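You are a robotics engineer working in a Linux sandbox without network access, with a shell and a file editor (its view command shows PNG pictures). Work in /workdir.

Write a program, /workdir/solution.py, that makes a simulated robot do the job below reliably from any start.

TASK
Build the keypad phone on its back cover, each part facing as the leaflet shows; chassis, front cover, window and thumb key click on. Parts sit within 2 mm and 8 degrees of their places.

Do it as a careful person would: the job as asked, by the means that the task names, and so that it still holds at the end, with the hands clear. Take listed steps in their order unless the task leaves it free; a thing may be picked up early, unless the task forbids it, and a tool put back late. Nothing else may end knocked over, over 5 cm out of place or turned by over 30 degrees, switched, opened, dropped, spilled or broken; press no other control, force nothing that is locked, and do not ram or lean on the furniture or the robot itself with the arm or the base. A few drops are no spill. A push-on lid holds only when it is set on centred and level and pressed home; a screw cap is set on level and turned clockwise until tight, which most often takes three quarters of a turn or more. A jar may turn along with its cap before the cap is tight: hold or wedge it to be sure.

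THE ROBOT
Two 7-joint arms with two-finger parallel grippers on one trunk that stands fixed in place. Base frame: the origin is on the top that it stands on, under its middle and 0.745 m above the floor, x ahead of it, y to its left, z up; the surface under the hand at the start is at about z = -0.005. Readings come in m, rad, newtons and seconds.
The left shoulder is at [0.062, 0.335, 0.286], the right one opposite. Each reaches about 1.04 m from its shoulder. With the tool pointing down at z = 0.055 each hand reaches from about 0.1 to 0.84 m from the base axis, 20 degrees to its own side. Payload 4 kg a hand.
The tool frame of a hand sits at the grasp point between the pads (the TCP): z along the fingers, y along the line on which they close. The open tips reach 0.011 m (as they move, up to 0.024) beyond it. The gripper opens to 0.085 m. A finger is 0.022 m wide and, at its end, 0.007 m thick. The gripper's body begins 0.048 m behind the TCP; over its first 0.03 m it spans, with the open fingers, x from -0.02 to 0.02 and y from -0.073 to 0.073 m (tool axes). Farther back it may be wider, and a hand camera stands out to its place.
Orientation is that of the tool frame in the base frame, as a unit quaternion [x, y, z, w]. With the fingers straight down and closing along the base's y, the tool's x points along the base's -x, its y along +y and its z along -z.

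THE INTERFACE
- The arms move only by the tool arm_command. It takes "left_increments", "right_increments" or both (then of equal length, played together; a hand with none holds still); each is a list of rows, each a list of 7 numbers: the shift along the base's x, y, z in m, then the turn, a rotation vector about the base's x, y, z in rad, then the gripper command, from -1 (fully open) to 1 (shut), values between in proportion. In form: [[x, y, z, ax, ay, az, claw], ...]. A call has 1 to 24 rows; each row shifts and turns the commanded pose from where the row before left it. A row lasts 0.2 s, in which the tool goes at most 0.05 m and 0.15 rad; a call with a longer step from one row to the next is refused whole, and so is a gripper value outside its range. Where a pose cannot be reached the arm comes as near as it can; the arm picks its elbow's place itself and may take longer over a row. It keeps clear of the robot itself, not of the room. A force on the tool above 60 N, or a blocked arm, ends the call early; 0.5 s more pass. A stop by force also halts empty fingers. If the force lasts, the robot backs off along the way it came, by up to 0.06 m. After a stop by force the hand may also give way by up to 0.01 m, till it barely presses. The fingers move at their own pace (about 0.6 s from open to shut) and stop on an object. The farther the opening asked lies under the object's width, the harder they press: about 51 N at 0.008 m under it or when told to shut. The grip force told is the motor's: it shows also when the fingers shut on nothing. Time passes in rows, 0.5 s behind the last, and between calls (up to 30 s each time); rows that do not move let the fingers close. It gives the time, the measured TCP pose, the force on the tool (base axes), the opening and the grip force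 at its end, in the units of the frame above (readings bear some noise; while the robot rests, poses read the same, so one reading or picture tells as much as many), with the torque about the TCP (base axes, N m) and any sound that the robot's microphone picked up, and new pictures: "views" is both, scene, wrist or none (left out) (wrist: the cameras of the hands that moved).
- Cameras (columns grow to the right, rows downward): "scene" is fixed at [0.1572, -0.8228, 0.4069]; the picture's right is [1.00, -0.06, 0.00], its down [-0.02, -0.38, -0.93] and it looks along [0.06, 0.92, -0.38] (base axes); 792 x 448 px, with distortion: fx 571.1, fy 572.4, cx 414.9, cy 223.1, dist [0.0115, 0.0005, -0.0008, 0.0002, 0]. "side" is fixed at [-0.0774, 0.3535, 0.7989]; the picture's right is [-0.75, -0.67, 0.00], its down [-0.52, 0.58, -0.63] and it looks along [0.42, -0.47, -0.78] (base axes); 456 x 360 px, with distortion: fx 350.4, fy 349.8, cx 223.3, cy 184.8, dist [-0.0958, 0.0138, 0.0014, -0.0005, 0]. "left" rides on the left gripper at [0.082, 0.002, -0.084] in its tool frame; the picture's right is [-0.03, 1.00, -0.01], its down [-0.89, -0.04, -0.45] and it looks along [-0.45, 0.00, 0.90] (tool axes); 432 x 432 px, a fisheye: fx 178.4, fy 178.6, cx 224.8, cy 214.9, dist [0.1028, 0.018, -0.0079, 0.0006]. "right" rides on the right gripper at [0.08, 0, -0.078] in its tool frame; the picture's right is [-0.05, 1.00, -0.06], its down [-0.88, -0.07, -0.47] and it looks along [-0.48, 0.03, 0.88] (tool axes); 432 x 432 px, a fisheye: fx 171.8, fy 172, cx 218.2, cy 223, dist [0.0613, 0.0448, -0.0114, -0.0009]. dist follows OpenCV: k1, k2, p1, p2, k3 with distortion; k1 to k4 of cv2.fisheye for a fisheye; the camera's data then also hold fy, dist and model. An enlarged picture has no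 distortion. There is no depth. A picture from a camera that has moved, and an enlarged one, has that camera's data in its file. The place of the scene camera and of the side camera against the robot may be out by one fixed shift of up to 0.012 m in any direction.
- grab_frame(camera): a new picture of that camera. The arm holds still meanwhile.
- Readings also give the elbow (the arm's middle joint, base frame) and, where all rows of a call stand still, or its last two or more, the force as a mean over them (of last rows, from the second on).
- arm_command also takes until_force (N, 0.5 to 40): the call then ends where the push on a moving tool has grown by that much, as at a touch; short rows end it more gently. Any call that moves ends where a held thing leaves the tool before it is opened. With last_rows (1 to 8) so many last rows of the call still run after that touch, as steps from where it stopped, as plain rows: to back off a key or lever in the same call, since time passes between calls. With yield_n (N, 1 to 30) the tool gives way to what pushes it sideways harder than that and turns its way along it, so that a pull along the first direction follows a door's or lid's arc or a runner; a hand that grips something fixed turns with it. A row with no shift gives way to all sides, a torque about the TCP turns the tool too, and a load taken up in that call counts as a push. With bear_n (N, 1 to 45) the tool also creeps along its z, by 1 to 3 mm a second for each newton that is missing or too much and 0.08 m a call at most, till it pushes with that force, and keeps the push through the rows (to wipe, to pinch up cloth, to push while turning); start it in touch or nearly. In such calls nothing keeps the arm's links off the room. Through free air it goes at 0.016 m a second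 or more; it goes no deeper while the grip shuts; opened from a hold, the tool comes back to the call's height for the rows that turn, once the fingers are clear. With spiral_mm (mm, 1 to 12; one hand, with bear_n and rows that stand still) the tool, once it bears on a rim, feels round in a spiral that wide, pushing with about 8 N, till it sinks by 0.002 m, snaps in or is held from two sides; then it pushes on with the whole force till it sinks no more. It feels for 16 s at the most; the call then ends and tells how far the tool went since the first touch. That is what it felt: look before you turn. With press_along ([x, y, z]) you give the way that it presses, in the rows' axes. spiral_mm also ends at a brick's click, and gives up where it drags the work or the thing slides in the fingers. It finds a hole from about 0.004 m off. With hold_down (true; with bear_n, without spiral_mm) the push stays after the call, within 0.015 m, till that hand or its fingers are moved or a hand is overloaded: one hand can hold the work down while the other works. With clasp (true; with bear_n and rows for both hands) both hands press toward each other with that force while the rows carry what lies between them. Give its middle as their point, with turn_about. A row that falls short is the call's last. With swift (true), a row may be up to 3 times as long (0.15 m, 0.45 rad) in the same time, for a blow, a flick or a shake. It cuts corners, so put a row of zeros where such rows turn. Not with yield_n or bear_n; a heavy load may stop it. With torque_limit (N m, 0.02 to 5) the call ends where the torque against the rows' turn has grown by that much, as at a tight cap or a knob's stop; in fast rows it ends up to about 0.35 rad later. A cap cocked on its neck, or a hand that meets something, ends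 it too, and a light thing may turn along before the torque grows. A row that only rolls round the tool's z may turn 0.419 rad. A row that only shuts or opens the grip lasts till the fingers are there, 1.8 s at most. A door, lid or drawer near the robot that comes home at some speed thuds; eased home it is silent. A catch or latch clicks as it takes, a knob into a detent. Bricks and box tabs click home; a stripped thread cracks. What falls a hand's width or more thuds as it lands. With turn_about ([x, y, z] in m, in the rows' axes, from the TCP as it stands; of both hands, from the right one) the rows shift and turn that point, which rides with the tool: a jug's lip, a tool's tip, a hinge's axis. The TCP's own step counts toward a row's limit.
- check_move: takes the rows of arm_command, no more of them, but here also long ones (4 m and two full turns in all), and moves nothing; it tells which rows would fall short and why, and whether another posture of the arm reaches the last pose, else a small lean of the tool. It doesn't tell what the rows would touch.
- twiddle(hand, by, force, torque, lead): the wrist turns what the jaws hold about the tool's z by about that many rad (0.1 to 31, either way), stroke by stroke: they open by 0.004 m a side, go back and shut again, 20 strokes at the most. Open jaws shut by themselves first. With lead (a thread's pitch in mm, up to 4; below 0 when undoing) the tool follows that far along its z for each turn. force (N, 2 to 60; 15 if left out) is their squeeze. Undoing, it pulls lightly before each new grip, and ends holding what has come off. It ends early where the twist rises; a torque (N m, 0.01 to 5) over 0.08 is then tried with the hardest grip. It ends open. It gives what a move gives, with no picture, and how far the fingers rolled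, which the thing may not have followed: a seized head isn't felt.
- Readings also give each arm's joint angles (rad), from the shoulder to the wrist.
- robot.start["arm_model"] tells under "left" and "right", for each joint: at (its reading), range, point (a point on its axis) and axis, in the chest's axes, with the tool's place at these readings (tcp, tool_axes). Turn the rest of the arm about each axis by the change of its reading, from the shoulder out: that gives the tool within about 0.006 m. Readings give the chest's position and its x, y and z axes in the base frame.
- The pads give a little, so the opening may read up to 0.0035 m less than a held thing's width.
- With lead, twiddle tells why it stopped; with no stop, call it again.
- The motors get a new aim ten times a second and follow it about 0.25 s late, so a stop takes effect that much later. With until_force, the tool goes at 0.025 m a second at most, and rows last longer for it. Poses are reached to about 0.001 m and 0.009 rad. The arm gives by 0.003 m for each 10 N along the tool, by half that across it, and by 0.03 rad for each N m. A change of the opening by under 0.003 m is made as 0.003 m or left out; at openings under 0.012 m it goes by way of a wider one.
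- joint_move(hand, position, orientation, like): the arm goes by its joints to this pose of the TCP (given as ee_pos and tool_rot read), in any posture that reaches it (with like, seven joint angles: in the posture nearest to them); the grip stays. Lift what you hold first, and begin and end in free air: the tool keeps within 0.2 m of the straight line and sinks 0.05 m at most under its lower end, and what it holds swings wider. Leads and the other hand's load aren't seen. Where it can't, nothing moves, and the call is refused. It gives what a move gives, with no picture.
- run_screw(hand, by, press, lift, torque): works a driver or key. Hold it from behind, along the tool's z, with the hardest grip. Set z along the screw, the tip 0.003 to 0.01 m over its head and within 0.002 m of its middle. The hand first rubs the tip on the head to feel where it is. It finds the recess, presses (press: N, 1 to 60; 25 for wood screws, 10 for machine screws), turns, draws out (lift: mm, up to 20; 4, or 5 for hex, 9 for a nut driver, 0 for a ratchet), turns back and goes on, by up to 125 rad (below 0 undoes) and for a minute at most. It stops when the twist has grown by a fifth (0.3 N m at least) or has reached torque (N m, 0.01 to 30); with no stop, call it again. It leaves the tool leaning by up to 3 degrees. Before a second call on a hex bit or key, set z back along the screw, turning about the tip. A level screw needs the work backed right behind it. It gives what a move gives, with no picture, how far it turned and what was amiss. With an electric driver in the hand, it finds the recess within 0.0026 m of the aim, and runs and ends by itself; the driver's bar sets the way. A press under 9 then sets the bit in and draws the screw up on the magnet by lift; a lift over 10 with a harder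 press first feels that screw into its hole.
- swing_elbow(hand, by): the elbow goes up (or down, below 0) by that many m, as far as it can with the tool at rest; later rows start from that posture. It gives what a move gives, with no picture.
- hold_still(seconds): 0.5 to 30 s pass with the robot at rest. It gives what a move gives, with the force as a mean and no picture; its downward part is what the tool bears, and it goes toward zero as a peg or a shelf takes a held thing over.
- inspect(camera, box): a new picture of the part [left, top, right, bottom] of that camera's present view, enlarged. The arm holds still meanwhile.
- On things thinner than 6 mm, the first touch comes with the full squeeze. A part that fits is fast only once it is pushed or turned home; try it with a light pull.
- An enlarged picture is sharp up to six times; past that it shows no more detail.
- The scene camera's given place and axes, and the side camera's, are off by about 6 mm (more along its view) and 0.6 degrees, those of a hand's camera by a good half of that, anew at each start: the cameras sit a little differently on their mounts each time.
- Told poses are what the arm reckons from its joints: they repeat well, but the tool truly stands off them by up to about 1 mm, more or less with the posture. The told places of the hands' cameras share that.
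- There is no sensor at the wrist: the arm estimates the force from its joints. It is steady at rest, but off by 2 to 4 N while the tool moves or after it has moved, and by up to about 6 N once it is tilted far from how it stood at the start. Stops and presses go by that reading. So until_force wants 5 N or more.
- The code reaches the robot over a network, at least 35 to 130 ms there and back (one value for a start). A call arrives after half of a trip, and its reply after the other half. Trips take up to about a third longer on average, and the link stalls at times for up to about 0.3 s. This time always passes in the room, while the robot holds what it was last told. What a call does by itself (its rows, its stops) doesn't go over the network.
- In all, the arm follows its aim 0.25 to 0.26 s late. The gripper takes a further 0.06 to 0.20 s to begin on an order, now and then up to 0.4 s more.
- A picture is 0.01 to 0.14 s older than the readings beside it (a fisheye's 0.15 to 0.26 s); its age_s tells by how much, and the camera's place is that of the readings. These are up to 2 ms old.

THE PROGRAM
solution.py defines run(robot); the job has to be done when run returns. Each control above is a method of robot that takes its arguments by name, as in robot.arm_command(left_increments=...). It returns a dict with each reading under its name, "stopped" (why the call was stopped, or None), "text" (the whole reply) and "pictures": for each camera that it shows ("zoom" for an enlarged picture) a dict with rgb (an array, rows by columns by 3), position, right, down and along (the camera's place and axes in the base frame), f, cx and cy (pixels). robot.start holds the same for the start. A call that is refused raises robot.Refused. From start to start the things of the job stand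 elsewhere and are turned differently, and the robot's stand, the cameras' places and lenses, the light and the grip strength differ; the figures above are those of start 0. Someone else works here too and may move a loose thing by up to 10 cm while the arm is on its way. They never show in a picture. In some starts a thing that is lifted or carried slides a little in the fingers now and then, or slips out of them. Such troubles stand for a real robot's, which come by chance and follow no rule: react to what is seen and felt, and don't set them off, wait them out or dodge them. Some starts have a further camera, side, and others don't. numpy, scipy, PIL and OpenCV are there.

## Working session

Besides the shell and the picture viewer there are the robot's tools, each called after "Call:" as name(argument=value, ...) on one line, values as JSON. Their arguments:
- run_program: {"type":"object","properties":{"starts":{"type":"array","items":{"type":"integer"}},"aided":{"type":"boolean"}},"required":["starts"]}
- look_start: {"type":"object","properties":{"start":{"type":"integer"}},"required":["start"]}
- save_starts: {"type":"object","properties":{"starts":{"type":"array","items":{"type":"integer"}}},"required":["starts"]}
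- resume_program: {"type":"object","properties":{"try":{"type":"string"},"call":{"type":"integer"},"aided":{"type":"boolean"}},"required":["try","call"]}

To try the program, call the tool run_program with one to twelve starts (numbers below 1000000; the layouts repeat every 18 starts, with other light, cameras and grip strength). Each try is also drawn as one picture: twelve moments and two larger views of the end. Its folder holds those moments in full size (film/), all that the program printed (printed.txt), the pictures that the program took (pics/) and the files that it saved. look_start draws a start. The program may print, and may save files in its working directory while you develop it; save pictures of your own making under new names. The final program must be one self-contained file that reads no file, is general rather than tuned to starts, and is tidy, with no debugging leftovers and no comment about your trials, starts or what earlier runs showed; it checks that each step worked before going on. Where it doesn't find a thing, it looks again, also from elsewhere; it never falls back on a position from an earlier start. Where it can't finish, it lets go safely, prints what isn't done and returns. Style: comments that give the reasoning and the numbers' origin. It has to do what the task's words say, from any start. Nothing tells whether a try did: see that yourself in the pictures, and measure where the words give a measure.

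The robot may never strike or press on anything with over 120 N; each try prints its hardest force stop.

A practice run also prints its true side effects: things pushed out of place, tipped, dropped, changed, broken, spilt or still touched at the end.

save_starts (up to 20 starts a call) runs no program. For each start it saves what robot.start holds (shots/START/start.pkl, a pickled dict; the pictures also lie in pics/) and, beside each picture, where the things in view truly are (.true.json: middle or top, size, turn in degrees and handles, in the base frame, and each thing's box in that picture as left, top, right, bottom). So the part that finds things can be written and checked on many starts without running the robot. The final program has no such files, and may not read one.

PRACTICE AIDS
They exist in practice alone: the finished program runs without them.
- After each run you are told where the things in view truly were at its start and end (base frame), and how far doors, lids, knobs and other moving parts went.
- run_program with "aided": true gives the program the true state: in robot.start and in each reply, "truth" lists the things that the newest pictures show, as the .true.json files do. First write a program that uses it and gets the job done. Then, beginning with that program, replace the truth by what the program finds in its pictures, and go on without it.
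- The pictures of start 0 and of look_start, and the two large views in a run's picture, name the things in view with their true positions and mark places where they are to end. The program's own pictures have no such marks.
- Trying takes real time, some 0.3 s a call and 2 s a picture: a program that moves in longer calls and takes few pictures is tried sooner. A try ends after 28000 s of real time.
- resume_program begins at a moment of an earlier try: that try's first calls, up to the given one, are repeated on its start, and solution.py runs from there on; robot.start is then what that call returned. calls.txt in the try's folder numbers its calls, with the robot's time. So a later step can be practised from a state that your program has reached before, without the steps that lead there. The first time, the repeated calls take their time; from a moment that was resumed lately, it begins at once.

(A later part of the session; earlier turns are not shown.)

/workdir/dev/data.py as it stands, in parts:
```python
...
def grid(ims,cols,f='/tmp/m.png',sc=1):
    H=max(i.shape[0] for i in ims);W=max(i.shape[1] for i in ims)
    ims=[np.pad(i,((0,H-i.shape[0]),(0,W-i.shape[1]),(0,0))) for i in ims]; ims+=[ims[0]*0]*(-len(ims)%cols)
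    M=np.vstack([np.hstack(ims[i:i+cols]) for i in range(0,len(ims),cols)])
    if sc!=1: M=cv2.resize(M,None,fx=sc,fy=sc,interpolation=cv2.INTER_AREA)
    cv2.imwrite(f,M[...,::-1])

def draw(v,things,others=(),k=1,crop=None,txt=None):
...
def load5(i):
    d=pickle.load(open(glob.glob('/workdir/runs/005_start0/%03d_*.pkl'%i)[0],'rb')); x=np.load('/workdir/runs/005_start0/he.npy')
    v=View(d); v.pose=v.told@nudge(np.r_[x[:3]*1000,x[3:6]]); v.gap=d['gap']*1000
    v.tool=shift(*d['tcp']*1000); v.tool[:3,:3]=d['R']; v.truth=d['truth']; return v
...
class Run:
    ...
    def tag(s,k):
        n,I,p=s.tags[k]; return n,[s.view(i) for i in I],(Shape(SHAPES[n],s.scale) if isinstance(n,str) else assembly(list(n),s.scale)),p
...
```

```bash
cd /workdir && cat dev/src/40_calibrate.py dev/src/45_grasp.py dev/src/50_arm.py
```

```text
# ------------------------------------------------------------------ calibration

def pads_in(views):
    """Each view with each finger that it shows."""
    return [(view, pose) for view in views for _, pose in hand_things(view)[:2]
            if view.covers(view.project(apply(pose, FINGER_SHAPE.middle)))]


def rough_camera_fix(views):
    """Where the camera sits on its bracket, from pictures of the finger pads taken in one pose."""
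    camera_fix = np.eye(4)
    for reach in (14, 4):
        moved, _ = best_shift([Edges(view, FINGER_SHAPE, pose) for view, pose in pads_in(views)], [reach] * 3)
        camera_fix = camera_fix @ shift(*-moved @ views[0].told[:3, :3])
        for view in views:
            view.pose = view.told @ camera_fix
    return camera_fix


def calibrate(finger_views, cover_views, camera_fix, cover, scale):
    """Solve for the camera's true mounting together with the back cover's pose and size.

    The pads tie the camera to the tool; the cover, seen from several places, gives the
    camera's aim and the scale. Also returns the least share of edges that fitted.
    """
    count = len(cover_views)
    firmness = 1 / np.r_[[5] * 3, [0.01] * 3, [5] * 3, 0.003, 0.003, 0.05, 0.03, [0.25] * 3 * count]
    # Turning about the fingertips keeps the rough fit of the pads while the aim is searched.
    tips = shift(*apply(inv(finger_views[0].told @ camera_fix) @ finger_views[0].tool, (0, 0, 0)))

    def unpack(x):
        return camera_fix @ tips @ nudge(x) @ inv(tips), cover @ nudge(x[6:]), scale * (1 + x[12])

    x = np.zeros(len(firmness))
    pads = pads_in(finger_views)
    spread = np.r_[[0.3] * 3, [0.004] * 3, [0.5] * 3, 0, 0, 0.005, 0.005, [0] * 3 * count]
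    for reach, blur, seeds in ((2.5, 0.7, 12), (1.2, 0.3, 1), (0.6, 0.15, 1)):
        fix, pose, size = unpack(x)
        for view in finger_views + cover_views:
            view.pose = view.told @ fix
        shape, stops = Shape(SHAPES["back cover"], size), (Shape(STOPS, size), pose)
        edges = [Edges(view, FINGER_SHAPE, pad) for view, pad in pads]
        edges += [Edges(view, shape, pose, [stops, *hand_things(view)]) for view in cover_views]

        def place(x, size=size):
            fix, pose, new_size = unpack(x)
            grown = pose @ np.diag([*[new_size / size] * 3, 1])
            return [inv(view.told @ fix) @ pad for view, pad in pads] + [
                inv(view.told @ fix) @ shift(*drift) @ grown for view, drift in zip(cover_views, x[13:].reshape(-1, 3))]

        x, shares = settle([e.search(reach) for e in edges], place, x, spread, firmness, blur, seeds)
    return *unpack(x), shares


# ------------------------------------------------------------------ ways to grip

# tool: where the hand closes; hold: the part's pose in the tool frame; room: the gap beside each finger
# on the way down; spare: how much higher the fingers could still grip; purpose: "seat" if the part can
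# go straight onto the phone, "aside" if it must be set down and gripped anew, "turn" to turn it over.
Grasp = namedtuple("Grasp", "cost tool hold width room spare purpose")

FACES = [np.eye(4), turn(x=np.pi), *(turn(*angle * axis) for axis in np.eye(3)[:2] for angle in (-np.pi / 2, np.pi / 2))]


def resting(shape, pose):
    """A frame in the middle of the face that a part lies on, z up, and the part's size along its axes."""
    face = max(FACES, key=lambda face: (pose @ face)[2, 2])
    size = np.abs(face[:3, :3].T) @ (shape.body.w, shape.body.h, shape.height)
    return pose @ shift(*shape.middle) @ face @ shift(z=-size[2] / 2), size


def finger_points(width, room):
    """The undersides of both fingers while they close on a part, in the tool frame.

    The tips have rounded corners, and a bracket stands out behind each pad from 10 mm up.
    """
    tips = [(x, y, up) for x, up in ((-11, 4), (-9, 1), (-6, 0), (-3, 0), (0, 0), (3, 0), (6, 0), (9, 1), (11, 4))
            for y in np.linspace(1.5, 7 + room, 5)]
    brackets = [(x, y + room, up) for x in (-8, 0, 8) for y, up in ((11, 10), (16, 14), (21, 20))]
    return np.array([(x, side * (width / 2 + y), tip_reach(width) - up) for x, y, up in tips + brackets for side in (-1, 1)])


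def grasps(name, shape, pose, scale):
    """The ways to take a part by two opposite sides, each with a cost for how awkward it is."""
    part = PARTS[name]
    frame, size = resting(shape, pose)
    upright = pose[:3, 2] @ frame[:3, 2] > 0.9
    for spin in range(0, 360, 15 if shape.round else 90):
        across = frame @ turn(z=np.radians(spin))
        width, length = size[:2] if spin % 180 == 0 else size[1::-1]
        if width > WIDE - 10:
            continue
        # Round and square parts look the same turned, so any closing line counts as their width.
        alike = upright and (shape.round or spin % part.period == 0)
        fits_seat = alike or upright and spin == 180
        offsets = [0, -4, 4] + ([-15, 15, -30, 30] if length > 80 else [-length / 2, length / 2])
        for offset, lean, room in itertools.product(offsets, np.radians(range(-30, 31, 10)), (4, 2)):
            # The seats leave room for fingers only at mid-length; the shells are gripped from outside the phone.
            direct = fits_seat and (abs(offset) <= 4 or length > 100)
            tips = part.tips * scale if direct else min(1, part.tips)
            # A leaning finger grips with the lower corner of its tip, 7 mm off its middle.
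            tool = (across @ shift(y=offset, z=tips + abs(lean)) @ turn(z=np.pi / 2) @ DOWN @ turn(y=lean)
                    @ shift(x=7 * np.sign(lean), z=-tip_reach(width)))
            hold = inv(tool) @ (across if alike else pose)
            on_pad = apply(hold, shape.middle)[0]
            if shape.small and (abs(on_pad) > 7.5 if lean == 0 else offset != 0):
                continue
            cost = 6 * abs(lean) + 0.15 * abs(offset) ** 0.7 + (room < 4)
            purpose = "seat" if direct else "aside"
            if not upright and hold[0, 2] > -0.4 and abs(hold[1, 2]) < 0.5:
                # Leaning back lifts the camera's side; the part should then touch down before the pad's corner.
                purpose, cost = "turn", cost + 0.3 * on_pad - (30 * hold[0, 2] if hold[2, 2] > 0.7 else 0)
            spare = (shape.body.z1 if upright else size[2]) - tips - 1.8
            yield Grasp(cost + 6 * (purpose == "aside"), tool, hold, width, room, max(spare, 0), purpose)


def assembly(names, scale):
    """The phone built so far, in its stops, as one shape. Hollow parts come first, so as to cut no others."""
    slabs = []
    for name in sorted(names, key=lambda name: (name != "front cover", name != "back cover")):
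        x, y, z = PARTS[name].seat
        slabs += [s._replace(x=s.x + x, y=s.y + y, z0=s.z0 + z, z1=s.z1 + z) for s in SHAPES[name] + LIPS.get(name, [])]
    return Shape(slabs + STOPS, scale)


# ------------------------------------------------------------------ arms

class Trouble(Exception):
    """A step did not work as planned; the caller looks again and retries."""


WIDE = 80.0      # keeps the fingers out of the picture, and off their end stops, where the gap reads wrong
WRIST = (0, 0, -312)
# Balls (x, y, z, radius) in the tool frame round the camera, the two knuckles, the palm and the wrist.
HAND = np.array([(82, 0, -84, 35), (0, 50, -60, 25), (0, -50, -60, 25), (0, 0, -130, 55), (*WRIST, 80)], float)


def yaw(tool):
    """The turn of a tool about the vertical from DOWN, taken from its closing line, which a lean leaves alone."""
    return np.arctan2(-tool[0, 1], tool[1, 1])


class Arm:
    """One arm with its gripper and hand camera."""

    ROW_MM, ROW_RAD = 40.0, 0.14      # a row may take 50 mm and 0.15 rad

    def __init__(self, robot, side):
        self.robot, self.side = robot, side
        self.sign = 1 if side == "left" else -1
        chest = 1000 * np.array(robot.start["chest position"])
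        self.shoulder = chest + 1000 * np.array(robot.start["arm_model"][side]["point"][0]) * (1, 1, 0)
        self.snapped = False
        self.read(robot.start)
        self.aim, self.opening = self.pose, WIDE
        self.lens = View(robot.start["pictures"][side])
        self.mount = inv(self.pose) @ self.lens.told
        self.camera_fix = np.eye(4)
        self.finger_views = []

    def read(self, reply):
        self.pose = shift(*1000 * np.array(reply[self.side + "_ee_pos"]))
        self.pose[:3, :3] = Rotation.from_quat(reply[self.side + "_tool_rot"]).as_matrix()
        self.gap = 1000 * reply[self.side + "_finger_gap"]
        self.force = np.array(reply[self.side + "_ft_force"])
        self.joints = np.array(reply[self.side + "_joint angles"])
        self.snapped |= "snap" in str(reply.get("heard"))
        if reply.get("heard") or reply["stopped"]: note("   !!", reply.get("heard"), reply["stopped"], self.pose[:3, 3], self.force)  #DEV

    def row(self, start, goal):
        return np.r_[(goal[:3, 3] - start[:3, 3]) / 1000, rotvec(goal @ inv(start)), 1 - 2 * self.opening / 85]

    def follow(self, *path, pace=ROW_MM, rest=0, **options):
        """Go through the poses at `pace` mm a row, then stand for `rest` rows."""
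        rows = []
        path = [*path, *[path[-1]] * rest]
        for start, goal in zip([self.aim, *path], path):
            row = self.row(start, goal)
            count = max(1, int(np.ceil(max(1000 * norm(row[:3]) / pace, norm(row[3:6]) / self.ROW_RAD))))
            rows += [[*(row[:6] / count).tolist(), float(row[6])]] * count
        for first in range(0, len(rows), 24):
            reply = self.robot.arm_command(**{self.side + "_increments": rows[first:first + 24]}, **options)
            self.read(reply)
            if reply["stopped"]:
                self.aim = self.pose
                raise Trouble(reply["stopped"])
        self.aim = path[-1]

    def move(self, *path, rest=2, **options):
        """Follow a path in free air. Rows are relative, so counting on from the measured pose keeps errors from adding up."""
        self.follow(*path, rest=rest, **options)
        self.aim = self.pose

    def can_follow(self, path):
        rows = [self.row(a, b).tolist() for a, b in zip([self.aim, *path], path)]
        try:
            verdict = self.robot.check_move(**{self.side + "_increments": rows})["text"]
        except self.robot.Refused:
            note("   check refused")  #DEV
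            return False
        if "short" in verdict: note("   no way", self.side, path[-1][:3, 3], np.degrees([yaw(path[-1]), np.pi - tilt(path[-1])]), verdict[:110].replace("\n", " "))  #DEV
        return "short" not in verdict

    def servo(self, goal, tolerance):
        """Correct the aim by the measured pose. The motors take it in steps of 1 mm and half a degree."""
        for _ in range(4):
            spin = rotvec(goal @ inv(self.pose))
            spin *= np.abs(spin) > 0.008
            tips = (0, 0, tip_reach(self.gap))
            miss = apply(goal, tips) - apply(self.pose, tips)
            miss *= np.abs(miss) > tolerance
            if not (miss.any() or spin.any()):
                return
            if norm(miss) > 5:
                raise Trouble("the arm does not get to its aim")
            self.move(placed(turn(*spin) @ self.aim, self.aim[:3, 3] + np.round(miss)))

    def set_opening(self, opening):
        self.opening = opening
        self.follow(self.aim, rest=3)

    def rise(self, height, **options):
        if self.aim[2, 3] < height:
            self.follow(placed(self.aim, [*self.aim[:2, 3], height]), **options)

    def swing(self, pose, joints):
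        """Go by the joints, which also puts the arm into a known posture.

        The tool may stray and sink 50 mm on the way, so it starts well over the leaflet's top at 290 mm.
        """
        for height in (380, 340):
            if self.aim[2, 3] < 340 and self.can_follow([placed(self.aim, [*self.aim[:2, 3], height])]):
                self.rise(height)
        self.read(self.robot.joint_move(
            hand=self.side, position=(pose[:3, 3] / 1000).tolist(),
            orientation=Rotation.from_matrix(pose[:3, :3]).as_quat().tolist(), like=joints))
        self.aim = self.pose

    def park(self):
        """Fold up high over the arm's own column, clear of the other arm and of the wall."""
        self.swing(shift(220, 388 * self.sign, 500) @ turn(z=1.39 * self.sign) @ DOWN,
                   [-0.35, -0.25, 0, 1.3, 0, 2.0, 2.1])

    def get_ready(self):
        """Elbow up and the hand over the work."""
        self.swing(shift(300, 60 * self.sign, 370) @ DOWN, [0.8, 0.2, 0, 1.6, 0, 1.4, 2.3])

    def bearing(self, point):
        return np.arctan2(point[1] - self.shoulder[1], point[0] - self.shoulder[0])

    def roll(self, tool):
        """The angle of the last joint with the elbow up; its range ends at 3.05 rad either way."""
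        return wrap(np.pi + self.sign * (self.bearing(apply(tool, WRIST)) - yaw(tool)))

    def strain(self, tool):
        """By about how many mm a pose is out of easy reach, or too near a column or the head's pole.

        The elbow's range keeps the wrist 255 to 720 mm from the shoulder.
        """
        balls = apply(tool, HAND[:, :3])
        stretch = norm(balls[-1] - self.shoulder)
        posts = self.shoulder[:2] * [(1, 1), (1, -1), (0, 0)]
        crowding = (HAND[:, 3:] + 50 - norm(balls[:, None, :2] - posts)).max()
        return max(0, 265 - stretch, stretch - 705) + max(0, crowding) + 30 * max(0, abs(self.roll(tool)) - 2.9)

    def route(self, goal, height, via=None):
        """Up to `height`, across and down to the goal, turning the way that the last joint has room for.

        With `via`, all of the turning is done over that point.
        """
        start = self.aim
        first, last = (turn(z=-self.bearing(pose[:3, 3])) @ pose for pose in (start, goal))
        wanted = self.sign * (self.joints[6] - self.roll(goal))
        swing = wanted + wrap(yaw(last) - yaw(first) - wanted)
        lean = rotvec(turn(z=-swing) @ last @ inv(first))
        a, b = (np.r_[pose[:2, 3], max(pose[2, 3], height)] for pose in (start, goal))
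        if via is None:
            steps = int(min(8, 1 + norm(b - a) / 80 + abs(swing) / 0.7))
            stations = zip(np.linspace(a, b, steps + 1), np.linspace(0, 1, steps + 1))
        else:
            via = np.r_[via[:2], max(a[2], b[2])]
            stations = [*zip(np.linspace(a, via, 4), [0] * 4), *zip([via] * 5, np.arange(1, 6) / 6),
                        *zip(np.linspace(via, b, 4), [1] * 4)]
        path = []
        for point, done in stations:
            pose = placed(turn(z=self.bearing(point) + swing * done) @ turn(*lean * done) @ first, point)
            # A straight line may pass nearer to the column than the elbow can fold.
            out = apply(pose, WRIST) - self.shoulder
            path.append(shift(*unit(out * (1, 1, 0)) * max(0, 262 - norm(out))) @ pose)
        return [*path, goal]

    def zoom(self, points):
        """An enlarged picture that just holds these points."""
        pixels = self.lens.pixels(apply(inv(self.pose @ self.mount @ self.camera_fix), points))
        size = self.lens.rgb.shape[0]
        low, high = np.clip(pixels.min(0), 0, size), np.clip(pixels.max(0), 0, size)
        half = max((high - low).max() / 2, size / 13)      # no more detail past six times
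        middle = np.clip((low + high) / 2, half, size - half)
        frame = [int(round(v)) for v in (*(middle - half), *(middle + half))]
        reply = self.robot.inspect(camera=self.side, box=frame)
        self.snapped |= "snap" in str(reply.get("heard"))
        view = View(reply["pictures"]["zoom"], self)
        keep(view)  #DEV
        return view

    def study_fingers(self):
        """Picture both pads at two openings; they tell where the camera sits on the hand."""
        for opening in (30, WIDE):
            self.set_opening(opening)
            for y in (-opening / 2 - 3, opening / 2 + 3):
                ends = [(0, y, tip_reach(opening) - 42), (15, y, tip_reach(opening) + 8)]
                self.finger_views.append(self.zoom(apply(self.pose, ends)))
        self.camera_fix = rough_camera_fix(self.finger_views)
```

```bash
cd /workdir && cat dev/src/60_bench.py dev/debug.py dev/data.py dev/summ.py dev/build.sh dev/show.py
```

```text
# ------------------------------------------------------------------ the bench: moving about and looking

# Places of the camera about what it looks at (ahead, left, up), far enough apart to give its height
# and off the vertical, where the lamp glares. The fingers are then 70 mm up and clear the leaflet's foot.
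CLOSE_EYES = [(-45, 55, 165), (-45, -55, 165), (-100, 0, 165), (-95, 90, 165), (-95, -90, 165),
              (0, 110, 165), (0, -110, 165)]
SIDE_EYES = [(-20, 110, 150), (-20, -110, 150)]
COVER_EYES = [(-60, 0, 260), (-30, 80, 160), (-30, -80, 160), (-80, 0, 170)]
# Places of the tool (x, y either side) from which the whole bench is pictured, taken in turn.
SURVEY_SPOTS = [(340, 170), (390, 110), (310, 130)]
LEAFLET_SLOPE = np.radians(54)
BLOCK, MAT = 7.0, 4.0      # height of the blocks that some parts lie on; thickness of the mat


class Bench:
    """What is known about the work, and the moves that find it out. One arm works at a time."""

    def __init__(self, robot):
        self.robot = robot
        self.arms = [Arm(robot, side) for side in ("right", "left")]
        self.arm = None
        self.refusals = Counter()      # by arm: how often it found no way to the present part
        # Each arm misjudges its place by up to 1 mm and each camera has its own colour cast.
        self.phones, self.mat_colours = {}, {}
        self.scale, self.shapes, self.built = None, {}, None
        self.seated = ["back cover"]
        self.guesses = {}              # by loose part: [(score, pose)], the likeliest first
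        self.misses = []               # where the present part was expected in vain
        self.axes = np.eye(4)          # on the mat under the phone, x toward the leaflet
        self.mat_bounds = np.array([(-100, -260), (120, 260)])      # in those axes; on the safe side until seen
        self.survey_spots = itertools.cycle(SURVEY_SPOTS)
        self.free_spots = None         # rows of x, y and the bare mat's radius round that point

    @property
    def phone(self):
        return self.phones[self.arm]

    @property
    def floor(self):
        return self.axes[2, 3]

    def missing(self):
        return [name for name in PARTS if name not in self.seated]

    def loose(self, but=None):
        """(shape, pose) of the loose parts, where they most likely lie."""
        return [(self.shapes[name], self.guesses[name][0][1]) for name in self.missing()
                if name != but and self.guesses.get(name)]

    # ---- moving

    def intrusion(self, tool):
        """How deep the hand reaches into the table, or into the leaflet that leans back from the mat's far edge."""
        tips = [(0, y, 10, 12) for y in (-self.arm.opening / 2, self.arm.opening / 2)]
        balls = np.vstack([HAND, tips])
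        ahead, _, up = apply(inv(self.axes) @ tool, balls[:, :3]).T
        slope = (ahead - self.mat_bounds[1, 0] - 5) * np.sin(LEAFLET_SLOPE) - up * np.cos(LEAFLET_SLOPE)
        return max(0, (np.minimum(slope, 295 - up) + balls[:, 3]).max(), (balls[:, 3] - up)[:len(HAND)].max())

    def awkwardness(self, tool, arm=None):
        """A cost in the units of a grasp's."""
        turned = abs(wrap(yaw(tool) - heading(self.axes)))
        return 0.3 * (arm or self.arm).strain(tool) + self.intrusion(tool) + 0.15 * turned

    def travel(self, goal, height=None, then=()):
        """Go to a pose if there is a way there and on through the poses in `then`; tells whether there was."""
        arm = self.arm
        pace = arm.ROW_MM if height is None else 20      # a part that slips at 0.1 m/s does not fly far
        height = self.floor + 65 if height is None else height
        allowed = max(self.intrusion(arm.aim), self.intrusion(goal)) + 2
        for via in (None, apply(self.axes, (0, 0, 0))):
            paths = (arm.route(goal, height + extra, via) for extra in (0, 30, 70, 130, 260))
            path = next((path for path in paths if max(map(self.intrusion, path)) <= allowed), None)
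            if path and arm.can_follow([*path, *then]):
                arm.move(*path, pace=pace, rest=3)
                return True
        return False

    def no_way(self, aim):
        """Put the arm back into its plain posture, and favour the other one for the next try."""
        self.refusals[self.arm] += 1
        self.arm.get_ready()
        return Trouble(f"the {self.arm.side} arm finds no way to {aim}")

    def use(self, arm):
        if arm is not self.arm:
            if self.arm:
                self.arm.park()
            self.arm = arm
            arm.get_ready()
            note("ARM", arm.side)  #DEV
        if not arm.finger_views:
            arm.study_fingers()
        if self.phones and arm not in self.phones and not self.measure_cover(next(iter(self.phones.values()))):
            raise self.no_way("measure the phone")

    # ---- looking

    def look_at(self, point, radius, eyes=CLOSE_EYES, count=2, axes=None):
        """Pictures of a circle from `count` places. The hand turns about the point where it has to."""
        arm = self.arm
        arm.rise(self.floor + 65)
        arm.opening = WIDE
        options = []
        for (rank, eye), spin in itertools.product(enumerate(eyes), np.radians(range(-150, 181, 30))):
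            frame = placed(self.axes if axes is None else axes, point) @ turn(z=spin)
            tool = frame @ shift(*eye) @ DOWN @ shift(*-arm.mount[:3, 3])
            lift = self.intrusion(tool) / np.cos(LEAFLET_SLOPE)
            tool = shift(z=lift) @ tool
            options.append((self.awkwardness(tool) + 0.02 * lift + abs(np.sin(spin)) + 0.3 * rank, tool))
        views = []
        for _, tool in sorted(options, key=lambda option: option[0])[:40]:
            eye = (tool @ arm.mount)[:3, 3]
            if all(norm(eye - view.told[:3, 3]) > 85 for view in views) and self.travel(tool):
                views.append(arm.zoom(ring(point, radius)))
                if len(views) == count:
                    return views
        raise self.no_way("look from")

    def picture_bench(self):
        """Enlarged pictures of the left and of the right of the bench, overlapping in the middle."""
        arm = self.arm
        x, y = next(self.survey_spots)
        arm.rise(self.floor + 65)
        arm.opening = WIDE
        halves = []
        for sign in (1, -1):
            # Leaning back by 0.15 rad moves the fingers out of the way of the far parts.
            if self.travel(shift(x, sign * y, 330) @ turn(y=0.15) @ DOWN, 330):
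                corners = itertools.product(range(-60, 570, 210), range(-200, 490, 230))
                halves.append((sign, [arm.zoom([(u + du, sign * (v + dv), 0) for du in (-10, 105, 220)
                                                for dv in (-10, 115, 240)]) for u, v in corners]))
        return halves

    def maps(self, halves):
        """Each half as one picture, true to scale 9 mm up, about where the parts' tops are."""
        for _, views in halves:
            for view in views:
                view.pose = view.told @ self.arm.camera_fix
        return [overhead(views, (-60, 145 * sign - 345), (570, 145 * sign + 345), self.floor + 9, 1.0)
                for sign, views in halves]

    def measure_cover(self, guess):
        """Calibrate the arm's camera on the back cover; tells whether that was there."""
        arm = self.arm
        # The phone's long side points at the leaflet.
        self.axes = placed(turn(z=wrap(heading(guess) + np.pi / 2, np.pi)), guess[:3, 3])
        views = self.look_at(guess[:3, 3], 85, COVER_EYES, 4)
        trials = []
        for scale in [self.scale] if self.scale else np.linspace(0.88, 1.12, 13):
            pose, vote = align(views, Shape(SHAPES["back cover"], scale), guess, (14, 14, 24))
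            trials.append((vote, (pose, scale)))
        fix, (pose, scale) = arm.camera_fix, best_of(trials)[1]
        for _ in range(2):
            fix, pose, scale, shares = calibrate(arm.finger_views, views, fix, pose, scale)
        # The outline is the same end for end; the lens hole and the grille tell the top.
        shape = Shape(SHAPES["back cover"], scale)
        ends = [judge(views, shape, pose @ turn(z=spin), [0.5] * 3 + [0.002] * 3, radius=1.2) for spin in (0, np.pi)]
        note("cover", arm.side, six(fix), six(pose), "%.4f" % scale, np.array(shares), ends[0][0], ends[1][0])  #DEV
        if ends[1][0] > ends[0][0]:
            fix, pose, scale, shares = calibrate(arm.finger_views, views, fix, ends[1][1], scale)
        if min(shares[-len(views):]) < 0.25:
            return False
        arm.camera_fix, self.phones[arm] = fix, pose
        self.axes = placed(turn(z=wrap(heading(pose) + np.pi / 2, np.pi)), pose[:3, 3])
        beside = apply(pose, [(x, y, 0) for x in (-42, -36, 36, 42) for y in range(-60, 61, 6)])
        self.mat_colours[arm] = np.median([sample(view.rgb, view.project(beside)) for view in views], axis=(0, 1))
        self.scale = (scale + (self.scale or scale)) / 2
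        self.shapes = {name: Shape(slabs, self.scale) for name, slabs in SHAPES.items()}
        self.built = assembly(self.seated, self.scale)
        return True

    def find_cover(self):
        """Find and measure the back cover, then spot the other parts in the same pictures."""
        halves = self.picture_bench()
        shape = Shape(SHAPES["back cover"])
        found = [search(view, "back cover", shape, 3) for view in self.maps(halves)]
        # A drawing on the leaflet is not at the table's height, so the two halves put it in different places.
        pairs = [(a[0] * b[0], a[1], b[1]) for a, b in itertools.product(found[0], found[-1])
                 if norm(a[1][:2, 3] - b[1][:2, 3]) < 30] if found else []
        for _, one, other in sorted(pairs, key=lambda pair: -pair[0])[:2]:
            middle = (one[:2, 3] + other[:2, 3]) / 2
            if self.measure_cover(shift(*middle) @ turn(z=heading(one))):
                return self.read_maps(self.maps(halves))
        raise Trouble("the back cover is not to be seen")

    def survey(self):
        self.read_maps(self.maps(self.picture_bench()))

    def read_maps(self, maps):
        """Note the mat's edges, its free spots and where each missing part may be."""
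        if not maps:
            raise self.no_way("picture the bench")
        mat, free = [], []
        for view in maps:
            bare = (mat_like(cv2.medianBlur(view.rgb, 5), self.mat_colours[self.arm]) & view.seen).astype(np.uint8)
            _, labels, sizes, _ = cv2.connectedComponentsWithStats(cv2.morphologyEx(bare, cv2.MORPH_OPEN, np.ones((7, 7))))
            mat.append(view.spots[(sizes[:, cv2.CC_STAT_AREA] > 5000)[labels] & (labels > 0)])
            room = cv2.distanceTransform(bare, cv2.DIST_L2, 5)
            free.append(np.dstack([view.spots[..., :2], room])[::10, ::10].reshape(-1, 3))
        mat = apply(inv(self.axes), np.concatenate(mat))[:, :2]
        if len(mat):
            self.mat_bounds = np.percentile(mat, (0.2, 99.8), axis=0)
        self.free_spots = np.concatenate(free)

        # Small parts resemble details of large ones and the leaflet's drawings, so such places count for less.
        taken = [(Shape([box("unseen", 76, 142, 0, 7)], self.scale), self.phone)]

        def credit(point):
            covered = any(outside(shape.body, apply(inv(pose), point)) < 1 for shape, pose in taken)
            return 0.3 if covered or apply(inv(self.axes), point)[0] > self.mat_bounds[1, 0] + 5 else 1.0

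        note("mat", self.mat_bounds.ravel())  #DEV
        for name in sorted(self.missing(), key=lambda name: -self.shapes[name].radius * (name != "thumb key")):
            shape, guesses = self.shapes[name], []
            found = [(score * credit(apply(pose, shape.middle)), pose)
                     for view in maps for score, pose in search(view, name, shape, 14 if shape.round else 4)]
            for score, pose in sorted(found, key=lambda item: -item[0]):
                if score > 0.03 and all(norm(pose[:2, 3] - kept[:2, 3]) > 12 for _, kept in guesses):
                    guesses.append((score, pose))
            self.guesses[name] = guesses
            taken += [(shape, pose) for score, pose in guesses[:1] if score > 0.15]
            note("  spot", name, *["%.2f %s" % (s, np.round(p[:2, 3])) for s, p in guesses[:3]])  #DEV

    def find(self, name, choose_arm):
        """The exact pose of a loose part, and close pictures of it. If it is not where it was, the bench is searched anew."""
        shape = self.shapes[name]
        for look in range(8):
            if look % 3 == 1:
                self.survey()
            _, guess = best_of((score * 0.5 ** sum(norm(pose[:2, 3] - miss[:2]) < 12 for miss in self.misses), pose)
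                               for score, pose in self.guesses[name])
            if guess is None:
                continue
            self.use(choose_arm(name, guess))
            point = apply(guess, shape.middle)
            over_phone = outside(self.shapes["back cover"].body, apply(inv(self.phone), point)) < 0
            point[2] = self.floor + (self.built.height - 4 if over_phone else 4)
            for _ in range(2):      # a part found well off the middle may be cut off, so look again
                views = self.look_at(point, shape.radius + 20)
                score, pose = pin_down(views, name, shape, point, shape.radius + 25)
                note(" look", name, point, "%.2f" % score, six(pose) if score else "", tag(name, views, pose))  #DEV
                if score < 0.15 or norm(apply(pose, shape.middle) - point) < 12:
                    break
                point = apply(pose, shape.middle)
            # True parts score over 0.3. An empty block passes for the camera's underside, so doubt that at first.
            if score > 0.25 and not (look == 0 and name == "camera" and tilt(pose) > 1 > tilt(guess)):
                pose = self.refine(name, pose, views)
                self.guesses[name].insert(0, (score, pose))
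                return pose, views
            self.misses += [guess[:3, 3]] * 2
        raise Trouble("it is not to be seen")

    def refine(self, name, pose, views):
        """Settle what two pictures from above leave open: the exact height, or which way a part on its side faces."""
        shape = self.shapes[name]
        frame, _ = resting(shape, pose)
        if abs(pose[:3, 2] @ frame[:3, 2]) < 0.5:
            edgewise = turn(z=np.arctan2(pose[1, 2], pose[0, 2]) + np.pi / 2)
            views = self.look_at(frame[:3, 3], shape.radius + 15, SIDE_EYES, axes=edgewise)
            ways = [fit(views, shape, frame @ turn(z=spin) @ inv(frame) @ pose, [1, 1, 1, 0.003, 0.003, 0.05])[0]
                    for spin in (0, np.pi)]
            note(" sides", [mismatch(views, shape, way) for way in ways], tag(name, views, ways[0]))  #DEV
            pose = min(ways, key=lambda way: mismatch(views, shape, way))
            frame, _ = resting(shape, pose)
        # A level part lies on the table, the mat or a block; that tells its height about as well as the pictures do.
        step = min(self.phone[2, 3] + np.array([-MAT, 0, BLOCK * self.scale]) - frame[2, 3], key=abs)
        if tilt(frame) < 0.015 and abs(step) < 2:
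            pose, _ = fit(views, shape, shift(z=0.6 * step) @ pose, [1, 1, 0.05, 0.002, 0.002, 0.02], radius=1.2)
        return pose

    def relief(self, name, pose, views):
        """A function that tells how high things stand at points round a part, the part itself left out."""
        shape = self.shapes[name]
        half = int(shape.radius) + 30
        corner = apply(pose, shape.middle)[:2] - half
        xs, ys = np.meshgrid(*[np.arange(2.0 * half)] * 2)
        ground = np.dstack([xs + corner[0], ys + corner[1], 0 * xs + self.phone[2, 3]])
        phone = [(self.built, self.phone)] * bool(norm(pose[:2, 3] - self.phone[:2, 3]) < half + 75)
        shown, bare = np.zeros((2, *xs.shape), bool)
        for view in views:
            eye, pixels = view.pose[:3, 3], view.project(ground)
            hits = cast([(shape, pose), *phone, *hand_things(view)], eye, unit(ground - eye).reshape(-1, 3))
            in_sight = view.covers(pixels) & np.isinf(hits.depth).reshape(xs.shape)
            shown |= in_sight
            bare |= in_sight & mat_like(sample(cv2.medianBlur(view.rgb, 5), pixels), self.mat_colours[self.arm])
        # What hides the mat from every side is taken for a block; specks under 3 mm are print or fringes.
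        local = apply(inv(self.axes), ground)[..., :2]
        off_mat = np.maximum(self.mat_bounds[0] - local, local - self.mat_bounds[1]).max(2)
        blocks = cv2.erode((shown & ~bare & (off_mat < -3)).astype(np.uint8), np.ones((3, 3)))
        heights = np.where(cv2.dilate(blocks, np.ones((5, 5))), BLOCK * self.scale, np.where(off_mat < 8, 0, -MAT))
        if phone:
            above = ground.reshape(-1, 3) + 50 * UP
            heights = np.maximum(heights, 50 - cast(phone, above, np.tile(-UP, (len(above), 1))).depth.reshape(xs.shape))
        for other, other_pose in self.loose(but=name):      # their height is not known, so as if on a block
            heights[(outside(other.body, apply(inv(other_pose), ground)) < 3) & ~bare] = BLOCK + other.height + 1
        heights = (heights + self.phone[2, 3]).astype(np.float32)
        return lambda points: sample(heights, points[:, :2] - corner)




import pickle as _pickle, time as _time
_log=[None]; _views=[]; _tags=[]; _t0=_time.time()
np.set_printoptions(precision=2,suppress=True,linewidth=200)
def note(*a):
    if _log[0] is None: _log[0]=open('log.txt','w',1)
    print(*a,*(['t=%d'%(_time.time()-_t0)] if a[0]=='==' else []),file=_log[0])
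def six(p): return np.round(np.r_[p[:3,3],np.degrees(rotvec(p))],1)
def keep(v): v.index=len(_views); _views.append(v)
def tag(name,views,pose): _tags.append((name,[v.index for v in views],pose)); return '#%d'%(len(_tags)-1)
def dump(b):
    _pickle.dump(dict(views=[{k:x for k,x in v.__dict__.items() if k!='rgb'} for v in _views],tags=_tags,scale=b.scale,phones={a.side:p for a,p in b.phones.items()},axes=b.axes,mat_bounds=b.mat_bounds,mats={a.side:p for a,p in b.mat_colours.items()}),open('meta.pkl','wb'))
    note('==','end')
import sys,glob,pickle; sys.path.insert(0,'/workdir/dev')
from lib import *
import lib
def load(l):
    D=pickle.load(open([f for f in sorted(glob.glob('/workdir/runs/*_start%d/data.pkl'%l))][0],'rb'))
    vs=[]
    for tag,side,d in D['views']:
        v=View.__new__(View); v.__dict__.update(d); v.tag=tag; v.side=side; vs.append(v)
    D['views']=vs
    return D
def tpose(t):
    c=1000*np.array(t['centre']); c[2]=1000*t['foot_top_z'][0] if t['tilt']<2 else c[2]-500*t['size'][2]
    return shift(*c)@turn(z=np.radians(t['yaw']))
def grid(ims,cols,f='/tmp/m.png',sc=1):
    H=max(i.shape[0] for i in ims);W=max(i.shape[1] for i in ims)
    ims=[np.pad(i,((0,H-i.shape[0]),(0,W-i.shape[1]),(0,0))) for i in ims]; ims+=[ims[0]*0]*(-len(ims)%cols)
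    M=np.vstack([np.hstack(ims[i:i+cols]) for i in range(0,len(ims),cols)])
    if sc!=1: M=cv2.resize(M,None,fx=sc,fy=sc,interpolation=cv2.INTER_AREA)
    cv2.imwrite(f,M[...,::-1])

def draw(v,things,others=(),k=1,crop=None,txt=None):
    im=cv2.resize(v.rgb,None,fx=k,fy=k,interpolation=cv2.INTER_CUBIC); allp=[]
    for sh,po in things:
        e=Edges(v,sh,po,[t for t in things if t[1] is not po]+list(others))
        for p,t in zip((e.pixels+.5)*k-.5,e.trust): cv2.circle(im,(int(round(p[0]*8)),int(round(p[1]*8))),5,(255,0,255) if t==1 else (0,255,0),-1,cv2.LINE_AA,3); allp.append(p)
    if crop and allp:
        allp=np.array(allp); c=(allp.min(0)+allp.max(0))/2; h=np.ptp(allp,axis=0).max()*.58+4
        im=cv2.resize(cv2.getRectSubPix(im,(int(2*h),int(2*h)),tuple(c.tolist())),(crop,crop),interpolation=cv2.INTER_AREA)
    elif crop: im=cv2.resize(im,(crop,crop))
    if txt: cv2.putText(im,txt,(2,12),0,.42,(255,255,255))
    return im
def load5(i):
    d=pickle.load(open(glob.glob('/workdir/runs/005_start0/%03d_*.pkl'%i)[0],'rb')); x=np.load('/workdir/runs/005_start0/he.npy')
    v=View(d); v.pose=v.told@nudge(np.r_[x[:3]*1000,x[3:6]]); v.gap=d['gap']*1000
    v.tool=shift(*d['tcp']*1000); v.tool[:3,:3]=d['R']; v.truth=d['truth']; return v
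def report(v):
    o='   %.1f '%v.gap
    for sh,p in hand_things(v)[:2]:
        if not v.covers(v.project(apply(p,sh.middle))): continue
        e=Edges(v,sh,p).search(.6); loc=inv(v.pose)@p; P=e.points
        for name,m,ax in(('strip',(P[:,2]>10.5)&(abs(P[:,0]-1.6)<.01),0),('out',(P[:,2]>9.5)&(P[:,0]>6.49),0),('heel',(P[:,2]>9.5)&(P[:,1]>37.2)&(P[:,0]>1.6),1)):
            J=e.travel(loc@shift(*1e-3*np.eye(3)[ax]))/1e-3
            o+=' %s %5.2f'%(name,np.median(e.offsets[m,0]/J[m])) if m.any() else ' %s  -   '%name
        o+=' |'
    print(o)
def loadrun(r):
    D=pickle.load(open(glob.glob('/workdir/runs/%s/data.pkl'%r)[0],'rb')); vs=[]
    for tag,side,d in D['views']:
        v=View.__new__(View); v.__dict__.update(d); v.tag=tag; v.side=side; vs.append(v)
    D['views']=vs
    return D
def label(im,t):
    im=np.ascontiguousarray(im).copy(); cv2.putText(im,t,(2,14),0,.5,(0,0,0),3); cv2.putText(im,t,(2,14),0,.5,(255,255,255)); return im
def calibrated(l):
    D=load(l); K=pickle.load(open('/workdir/dev/calib.pkl','rb'))
    for v in D['views']: v.pose=v.told@K[l,v.side][0]
    D['cover']={s:K[l,s][1] for s in('left','right')}; D['scale']=(K[l,'left'][2]+K[l,'right'][2])/2
    return D
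def maps(D,pitch=1.):
    out=[]
    for s in('left','right'):
        V=[v for v in D['views'] if v.tag=='tile' and v.side==s]
        out.append(overhead(V,(-50,-140 if s=='left' else -460),(540,460 if s=='left' else 140),D['cover'][s][2,3]+9,pitch))
    return out
lib.note=print; lib.six=six=lambda p: np.round(np.r_[p[:3,3],np.degrees(rotvec(p))],1); lib.tag=lambda *a:''
np.set_printoptions(precision=2,suppress=True,linewidth=200)
class Run:
    def __init__(s,r):
        s.dir=sorted(glob.glob('/workdir/runs/%s'%r))[-1]; s.__dict__.update(pickle.load(open(s.dir+'/meta.pkl','rb'))); s.files=sorted(glob.glob(s.dir+'/pics/*_zoom.png'),key=lambda f:int(f.split('/')[-1].split('_')[0]))
    def view(s,i):
        v=View.__new__(View); v.__dict__.update(s.views[i]); v.rgb=np.ascontiguousarray(cv2.imread(s.files[i])[...,::-1]); return v
    def tag(s,k):
        n,I,p=s.tags[k]; return n,[s.view(i) for i in I],(Shape(SHAPES[n],s.scale) if isinstance(n,str) else assembly(list(n),s.scale)),p
    def show(s,k,crop=None):
        n,V,sh,p=s.tag(k); return [draw(v,[(sh,p)] if p is not None else [],k=2 if crop else 1,crop=crop,txt='#%d %s'%(k,n if isinstance(n,str) else n[-1])) for v in V]
import sys,glob,re
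num=lambda s:[float(x) for x in re.findall(r'(?<![#\w])-?\d+\.?\d*',s)]
for d in sorted(glob.glob('/workdir/runs/%s*'%sys.argv[1])):
    print('###',d.split('/')[-1]); part=''; nw=0; pressed=False
    for l in open(d+'/log.txt'):
        l=re.sub(r' +',' ',l.strip()); w=l.split(); n=num(l); bad=False
        if l.startswith('=='):
            if nw: print(' ',part,': no way x',nw)
            part=l[3:].split(' t=')[0]; nw=0
        elif l.startswith('no way'): nw+=1
        elif w[0]=='cover': bad=min(n[13:21])<.4
        elif w[0]=='spot': bad=len(n)<3 or n[0]<.18; l=l[:60]
        elif l.startswith('look phone'): bad=n[0]<.4 or max(map(abs,n[1:4]))>1.3
        elif w[0]=='look': bad=n[3]<.32 or abs(n[0]-n[4])+abs(n[1]-n[5])>12
        elif w[0]=='grasp': bad=n[0]>2 or w[2]!='seat'
        elif w[0]=='there': bad=n[0]<.42 or max(map(abs,n[1:4]))>.8
        elif w[0]=='grip': bad=abs(n[0]-n[1])>.7 or max(map(abs,n[2:5]))>.8
        elif w[0]=='held': bad=n[0]<.4 or (n[7]>1.12*n[0] and n[8]>.5) or max(map(abs,n[1:4]))>.7
        elif w[0]=='phone': bad=n[0]<.4 or max(map(abs,n[1:4]))>1
        elif w[0]=='lower': bad=max(abs(n[0]),abs(n[1]))>1.1 or n[2]>(1.7 if part in('chassis','front cover','window','thumb key') else .8) or n[2]<-1.2
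        elif w[0]=='off': bad=n[0]<.35 or n[-2]>.8 or n[-1]>(1.6 if w[1] in('chassis','front','window','thumb') else .9)
        elif w[0]=='press': bad=w[-1]!='True' or n[5]>40
        elif w[0]=='!!': bad=w[1]!='snap'; l=l[:110]
        elif w[0]=='TROUBLE': bad=True; l=l[:80]
        elif w[0] not in('ARM','mat'): bad=True
        if bad: print(' ',part,':',l[:150].replace('-0. ','0 ').replace(' 0. ',' 0 '))
    print('  snaps',open(d+'/log.txt').read().count('!! snap'),l)
#!/bin/bash
cd /workdir; cat dev/src/*.py > dev/lib.py; cat dev/lib.py $@ > solution.py
from data import *
R=Run(sys.argv[1]); ims=[i for k in sys.argv[2:] for i in R.show(int(k))]; grid(ims,min(4,len(ims)))
```

```bash
cd /workdir && python3 dev/summ.py 017; grep -n -A14 "== camera" runs/017_start4/log.txt | cut -c1-200; grep -n -A12 "== keypad" runs/017_start9/log.txt | cut -c1-180 | head -16
```

```text
### 017_start12
  camera : grasp 10.6 seat room 4 hold [ 8.94 0 27.46] yaw,lean [134.34 30.01]
  camera : lower [-0.04 0.46 1.35] behind 3.9 [-0.3 -2.1 9.6] gap 12.1
  camera : no way x 17
  speaker : lower [-0.31 0.4 1.44] behind 4.5 [-2.1 -0.6 11.8] gap 20.1
  earpiece : grasp 2.2 seat room 4 hold [-7.65 0 27.74] yaw,lean [43.62 10. ]
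  buzzer : there 0.38 [-0.1 0.4 0 0 0 0. ] #32
  buzzer : no way x 2
  screen : lower [ 0.24 -1.24 -0.12] behind 4.7 [-0.2 1.1 10.3] gap 38.4
  front cover : phone 0.51 [ 1.2 -2. 0 0. 0 0 ] #58
  front cover : look phone 0.57 [-1.1 0.4 1.5 0.4 0 0. ] #60
  window : off window 0.41 [ 0 -0.1 1.5 -0.5 -0.3 0 ] [0.14 1.76]
  thumb key : look thumb key [387.31 -70.68 -1.18] 0.18 [389. -73.8 -0.2 -27.3 -5.3 0.5] #69
  snaps 4 == end t=945
### 017_start4
  camera : held 0.65 [ 0.2 0 0.1 0 -0.1 0 ] slid 0.75 0.7 [-0.1 0 0. 0 -3.4 0 ]
  speaker : lower [-0.08 -0.47 1.7 ] behind 4.4 [-1.1 2.6 12.6] gap 20.8
  board : !! None stopped in row 1 (right hand): the held thing left the tool; the commanded pose is now the measured on
  board : TROUBLE board stopped in row 1 (right hand): the held thing left the tool; the c
  snaps 4 == end t=781
### 017_start9
  camera : held 0.66 [ 0.2 -0.1 0.1 0 -0.2 0 ] slid 0.80 0.6 [ 0 0 -0.1 0 -3.5 0 ]
  camera : TROUBLE camera it has slid in the fingers
  camera : aside [ 361.36 -149.94 29.22] 3.4536010915004955 [ 0.96 0.91 -0.04 1.34 -0.02 0.93 2.11]
  camera : off camera 0.31 [-0.1 0.2 0.1 0.1 0 -0.2] [0.21 0.08]
  speaker : lower [0.6 0.15 1.06] behind 3.7 [-1.6 2.9 9. ] gap 20.5
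  speaker : off camera 0.30 [-0.2 0.1 0.2 0 0.2 -0.3] [0.29 0.19]
  battery : off camera 0.32 [-0.3 0 0.3 0 0.2 -0.3] [0.29 0.28]
  earpiece : sides [np.float32(4.0455313), np.float32(5.055771)] #29
  earpiece : grasp -0.8 turn room 4 hold [-9.41 0 20.21] yaw,lean [37.48 9.95]
  earpiece : aside [296.26 -7.48 24.27] 63.44974524625336 [-0.19 1.17 -0.67 2.08 -0.87 0.46 2.69]
  keypad : grip 38.9 of 40.6 [ 0.1 -0.9 -1.8 0 0.1 -0.1] [-1.1 0.1 3.4]
  keypad : TROUBLE keypad the fingers closed to 38.9 mm instead of 40.6
  front cover : off front cover 0.34 [0 0 0.5 -0.3 0.1 0 ] [0.08 0.78]
  window : off window 0.52 [ 0.5 0 1.6 -0.4 0.2 -0.2] [0.59 1.79]
  snaps 4 == end t=861
18:== camera t=124
19- look camera [371.36 292.86   3.28] 0.62 [369.8 290.3   7.2  -0.   -0.    5.9] #0
20- grasp 0.1 seat room 4 hold [ 0.    0.   27.54] yaw,lean [5.94 0.02]
21-  there 0.82 [-0.2 -0.   0.   0.  -0.  -0.1] #1
22-  grip 12.3 of 12.5 [-0.4  0.4  0.1  0.2 -0.1 -0. ] [-1.  -0.4  2.9]
23-  held 0.65 [ 0.2 -0.   0.1  0.  -0.1  0. ] slid 0.75 0.7 [-0.1  0.   0.  -0.  -3.4  0. ]
24-  phone 0.75 [ 0.   0.1 -0.  -0.  -0.  -0. ] #3
25-  held 0.68 [-0.  -0.1  0.   0.  -0.1 -0. ] slid 0.73 0.7 [-0.5  0.   0.1 -0.  -3.7  0. ]
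26-  lower [ 0.38 -0.31  0.45] behind 5.1 [-1.3  1.8 14.9] gap 12.3
27-  look phone 0.67 [ 0.2  0.4 -0.  -0.   0.  -0.2] #5
28-   off camera 0.52 [ 0.2  0.3  0.1 -0.  -0.   0. ] [0.32 0.13]
29-== speaker t=175
30- look speaker [352.71 235.41   3.28] 0.86 [353.3 235.6  -0.5  -0.   -0.    0. ] #6
31- grasp 0.0 seat room 4 hold [ 0.   -0.   25.78] yaw,lean [0.   0.03]
32-  there 0.67 [-0.1  0.   0.   0.  -0.   0. ] #7
122:== keypad t=510
123- look keypad [ 359.96 -283.78    6.57] 0.50 [ 358.9 -284.     9.5   -0.1    0.   -86.8] #49
124- grasp 0.0 seat room 4 hold [ 0.   0.  23.4] yaw,lean [3.23 0.1 ]
125-  there 0.74 [ 0.  -0.2 -0.   0.   0.  -0.1] #50
126-  grip 38.9 of 40.6 [ 0.1 -0.9 -1.8 -0.   0.1 -0.1] [-1.1  0.1  3.4]
127-TROUBLE keypad the fingers closed to 38.9 mm instead of 40.6
128:== keypad t=530
129- look keypad [ 358.93 -283.98    6.57] 0.54 [ 358.8 -284.     9.4   -0.1    0.   -86.8] #51
130- grasp 0.4 seat room 4 hold [-4.  -0.  23.4] yaw,lean [3.24 0.11]
131-  there 0.75 [-0.1 -0.   0.   0.1  0.  -0.1] #52
132-  grip 40.3 of 40.6 [ 0.2 -0.3 -0.1  0.2  0.4  0.2] [-1.5  0.8 -0.6]
133-  held 0.74 [-0.1  0.  -0.1  0.  -0.6 -0. ] slid 0.80 0.6 [-0.2  0.  -0.2  0.  -2.  -0. ]
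134-  phone 0.71 [ 0.1 -0.1  0.  -0.  -0.  -0.1] #54
135-  held 0.77 [-0.   0.  -0.   0.  -0.4 -0. ] slid 0.80 0.4 [-0.1  0.  -0.1  0.  -1.5 -0. ]
136-  lower [ 0.2  -0.82 -0.43] behind 4.7 [1.7 2.6 7.8] gap 40.3
137-  look phone 0.66 [-0.6 -0.3 -0.   0.  -0.1 -0.7] #56
```

```bash
cd /workdir && dev/py dev/show.py 017_start9 49 50 2 && grep -n "" runs/017_start9/calls.txt | sed -n '1,3p' | cut -c1-250; ls runs/017_start9 | head -20
```

```text
1:1 0.1 s check_move
2:2 1.2 s arm_command
3:3 15.3 s joint_move
calls.txt
film
film.png
log.txt
meta.pkl
pics
printed.txt
solution.py
```

View /tmp/m.png

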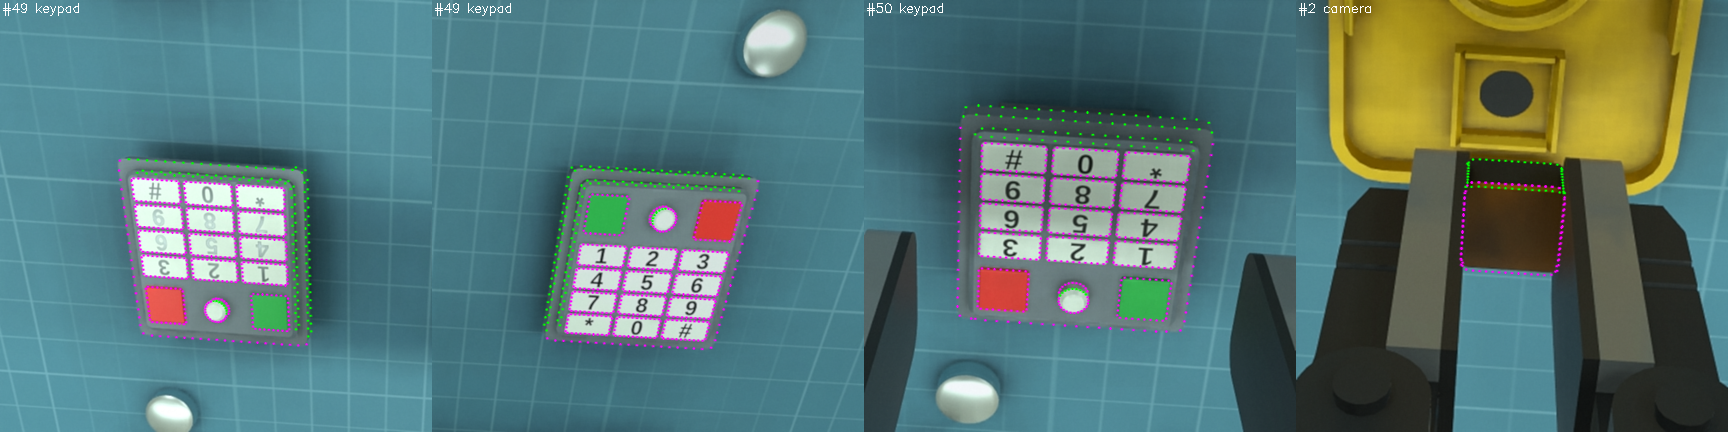

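```bash
cd /workdir && cat > /tmp/a.py <<'E'
from data import *
ims=[]
for r,k in(('017_start9',2),('017_start4',2),('017_start4',1)):
    R=Run(r); n,V,sh,p=R.tag(k); v=V[0]; v.rgb=(255*(v.rgb/255.)**.5).astype(np.uint8)
    ims.append(draw(v,[(sh,p)],k=4,crop=360))
for i in (110,111):
    v=load5(i); v.rgb=(255*(v.rgb/255.)**.6).astype(np.uint8); ims.append(cv2.resize(v.rgb[126:306,126:306],(360,360),interpolation=cv2.INTER_CUBIC))
grid(ims,5)
E
cp /tmp/a.py dev/_a.py; dev/py dev/_a.py
```

```text
(no output)
```

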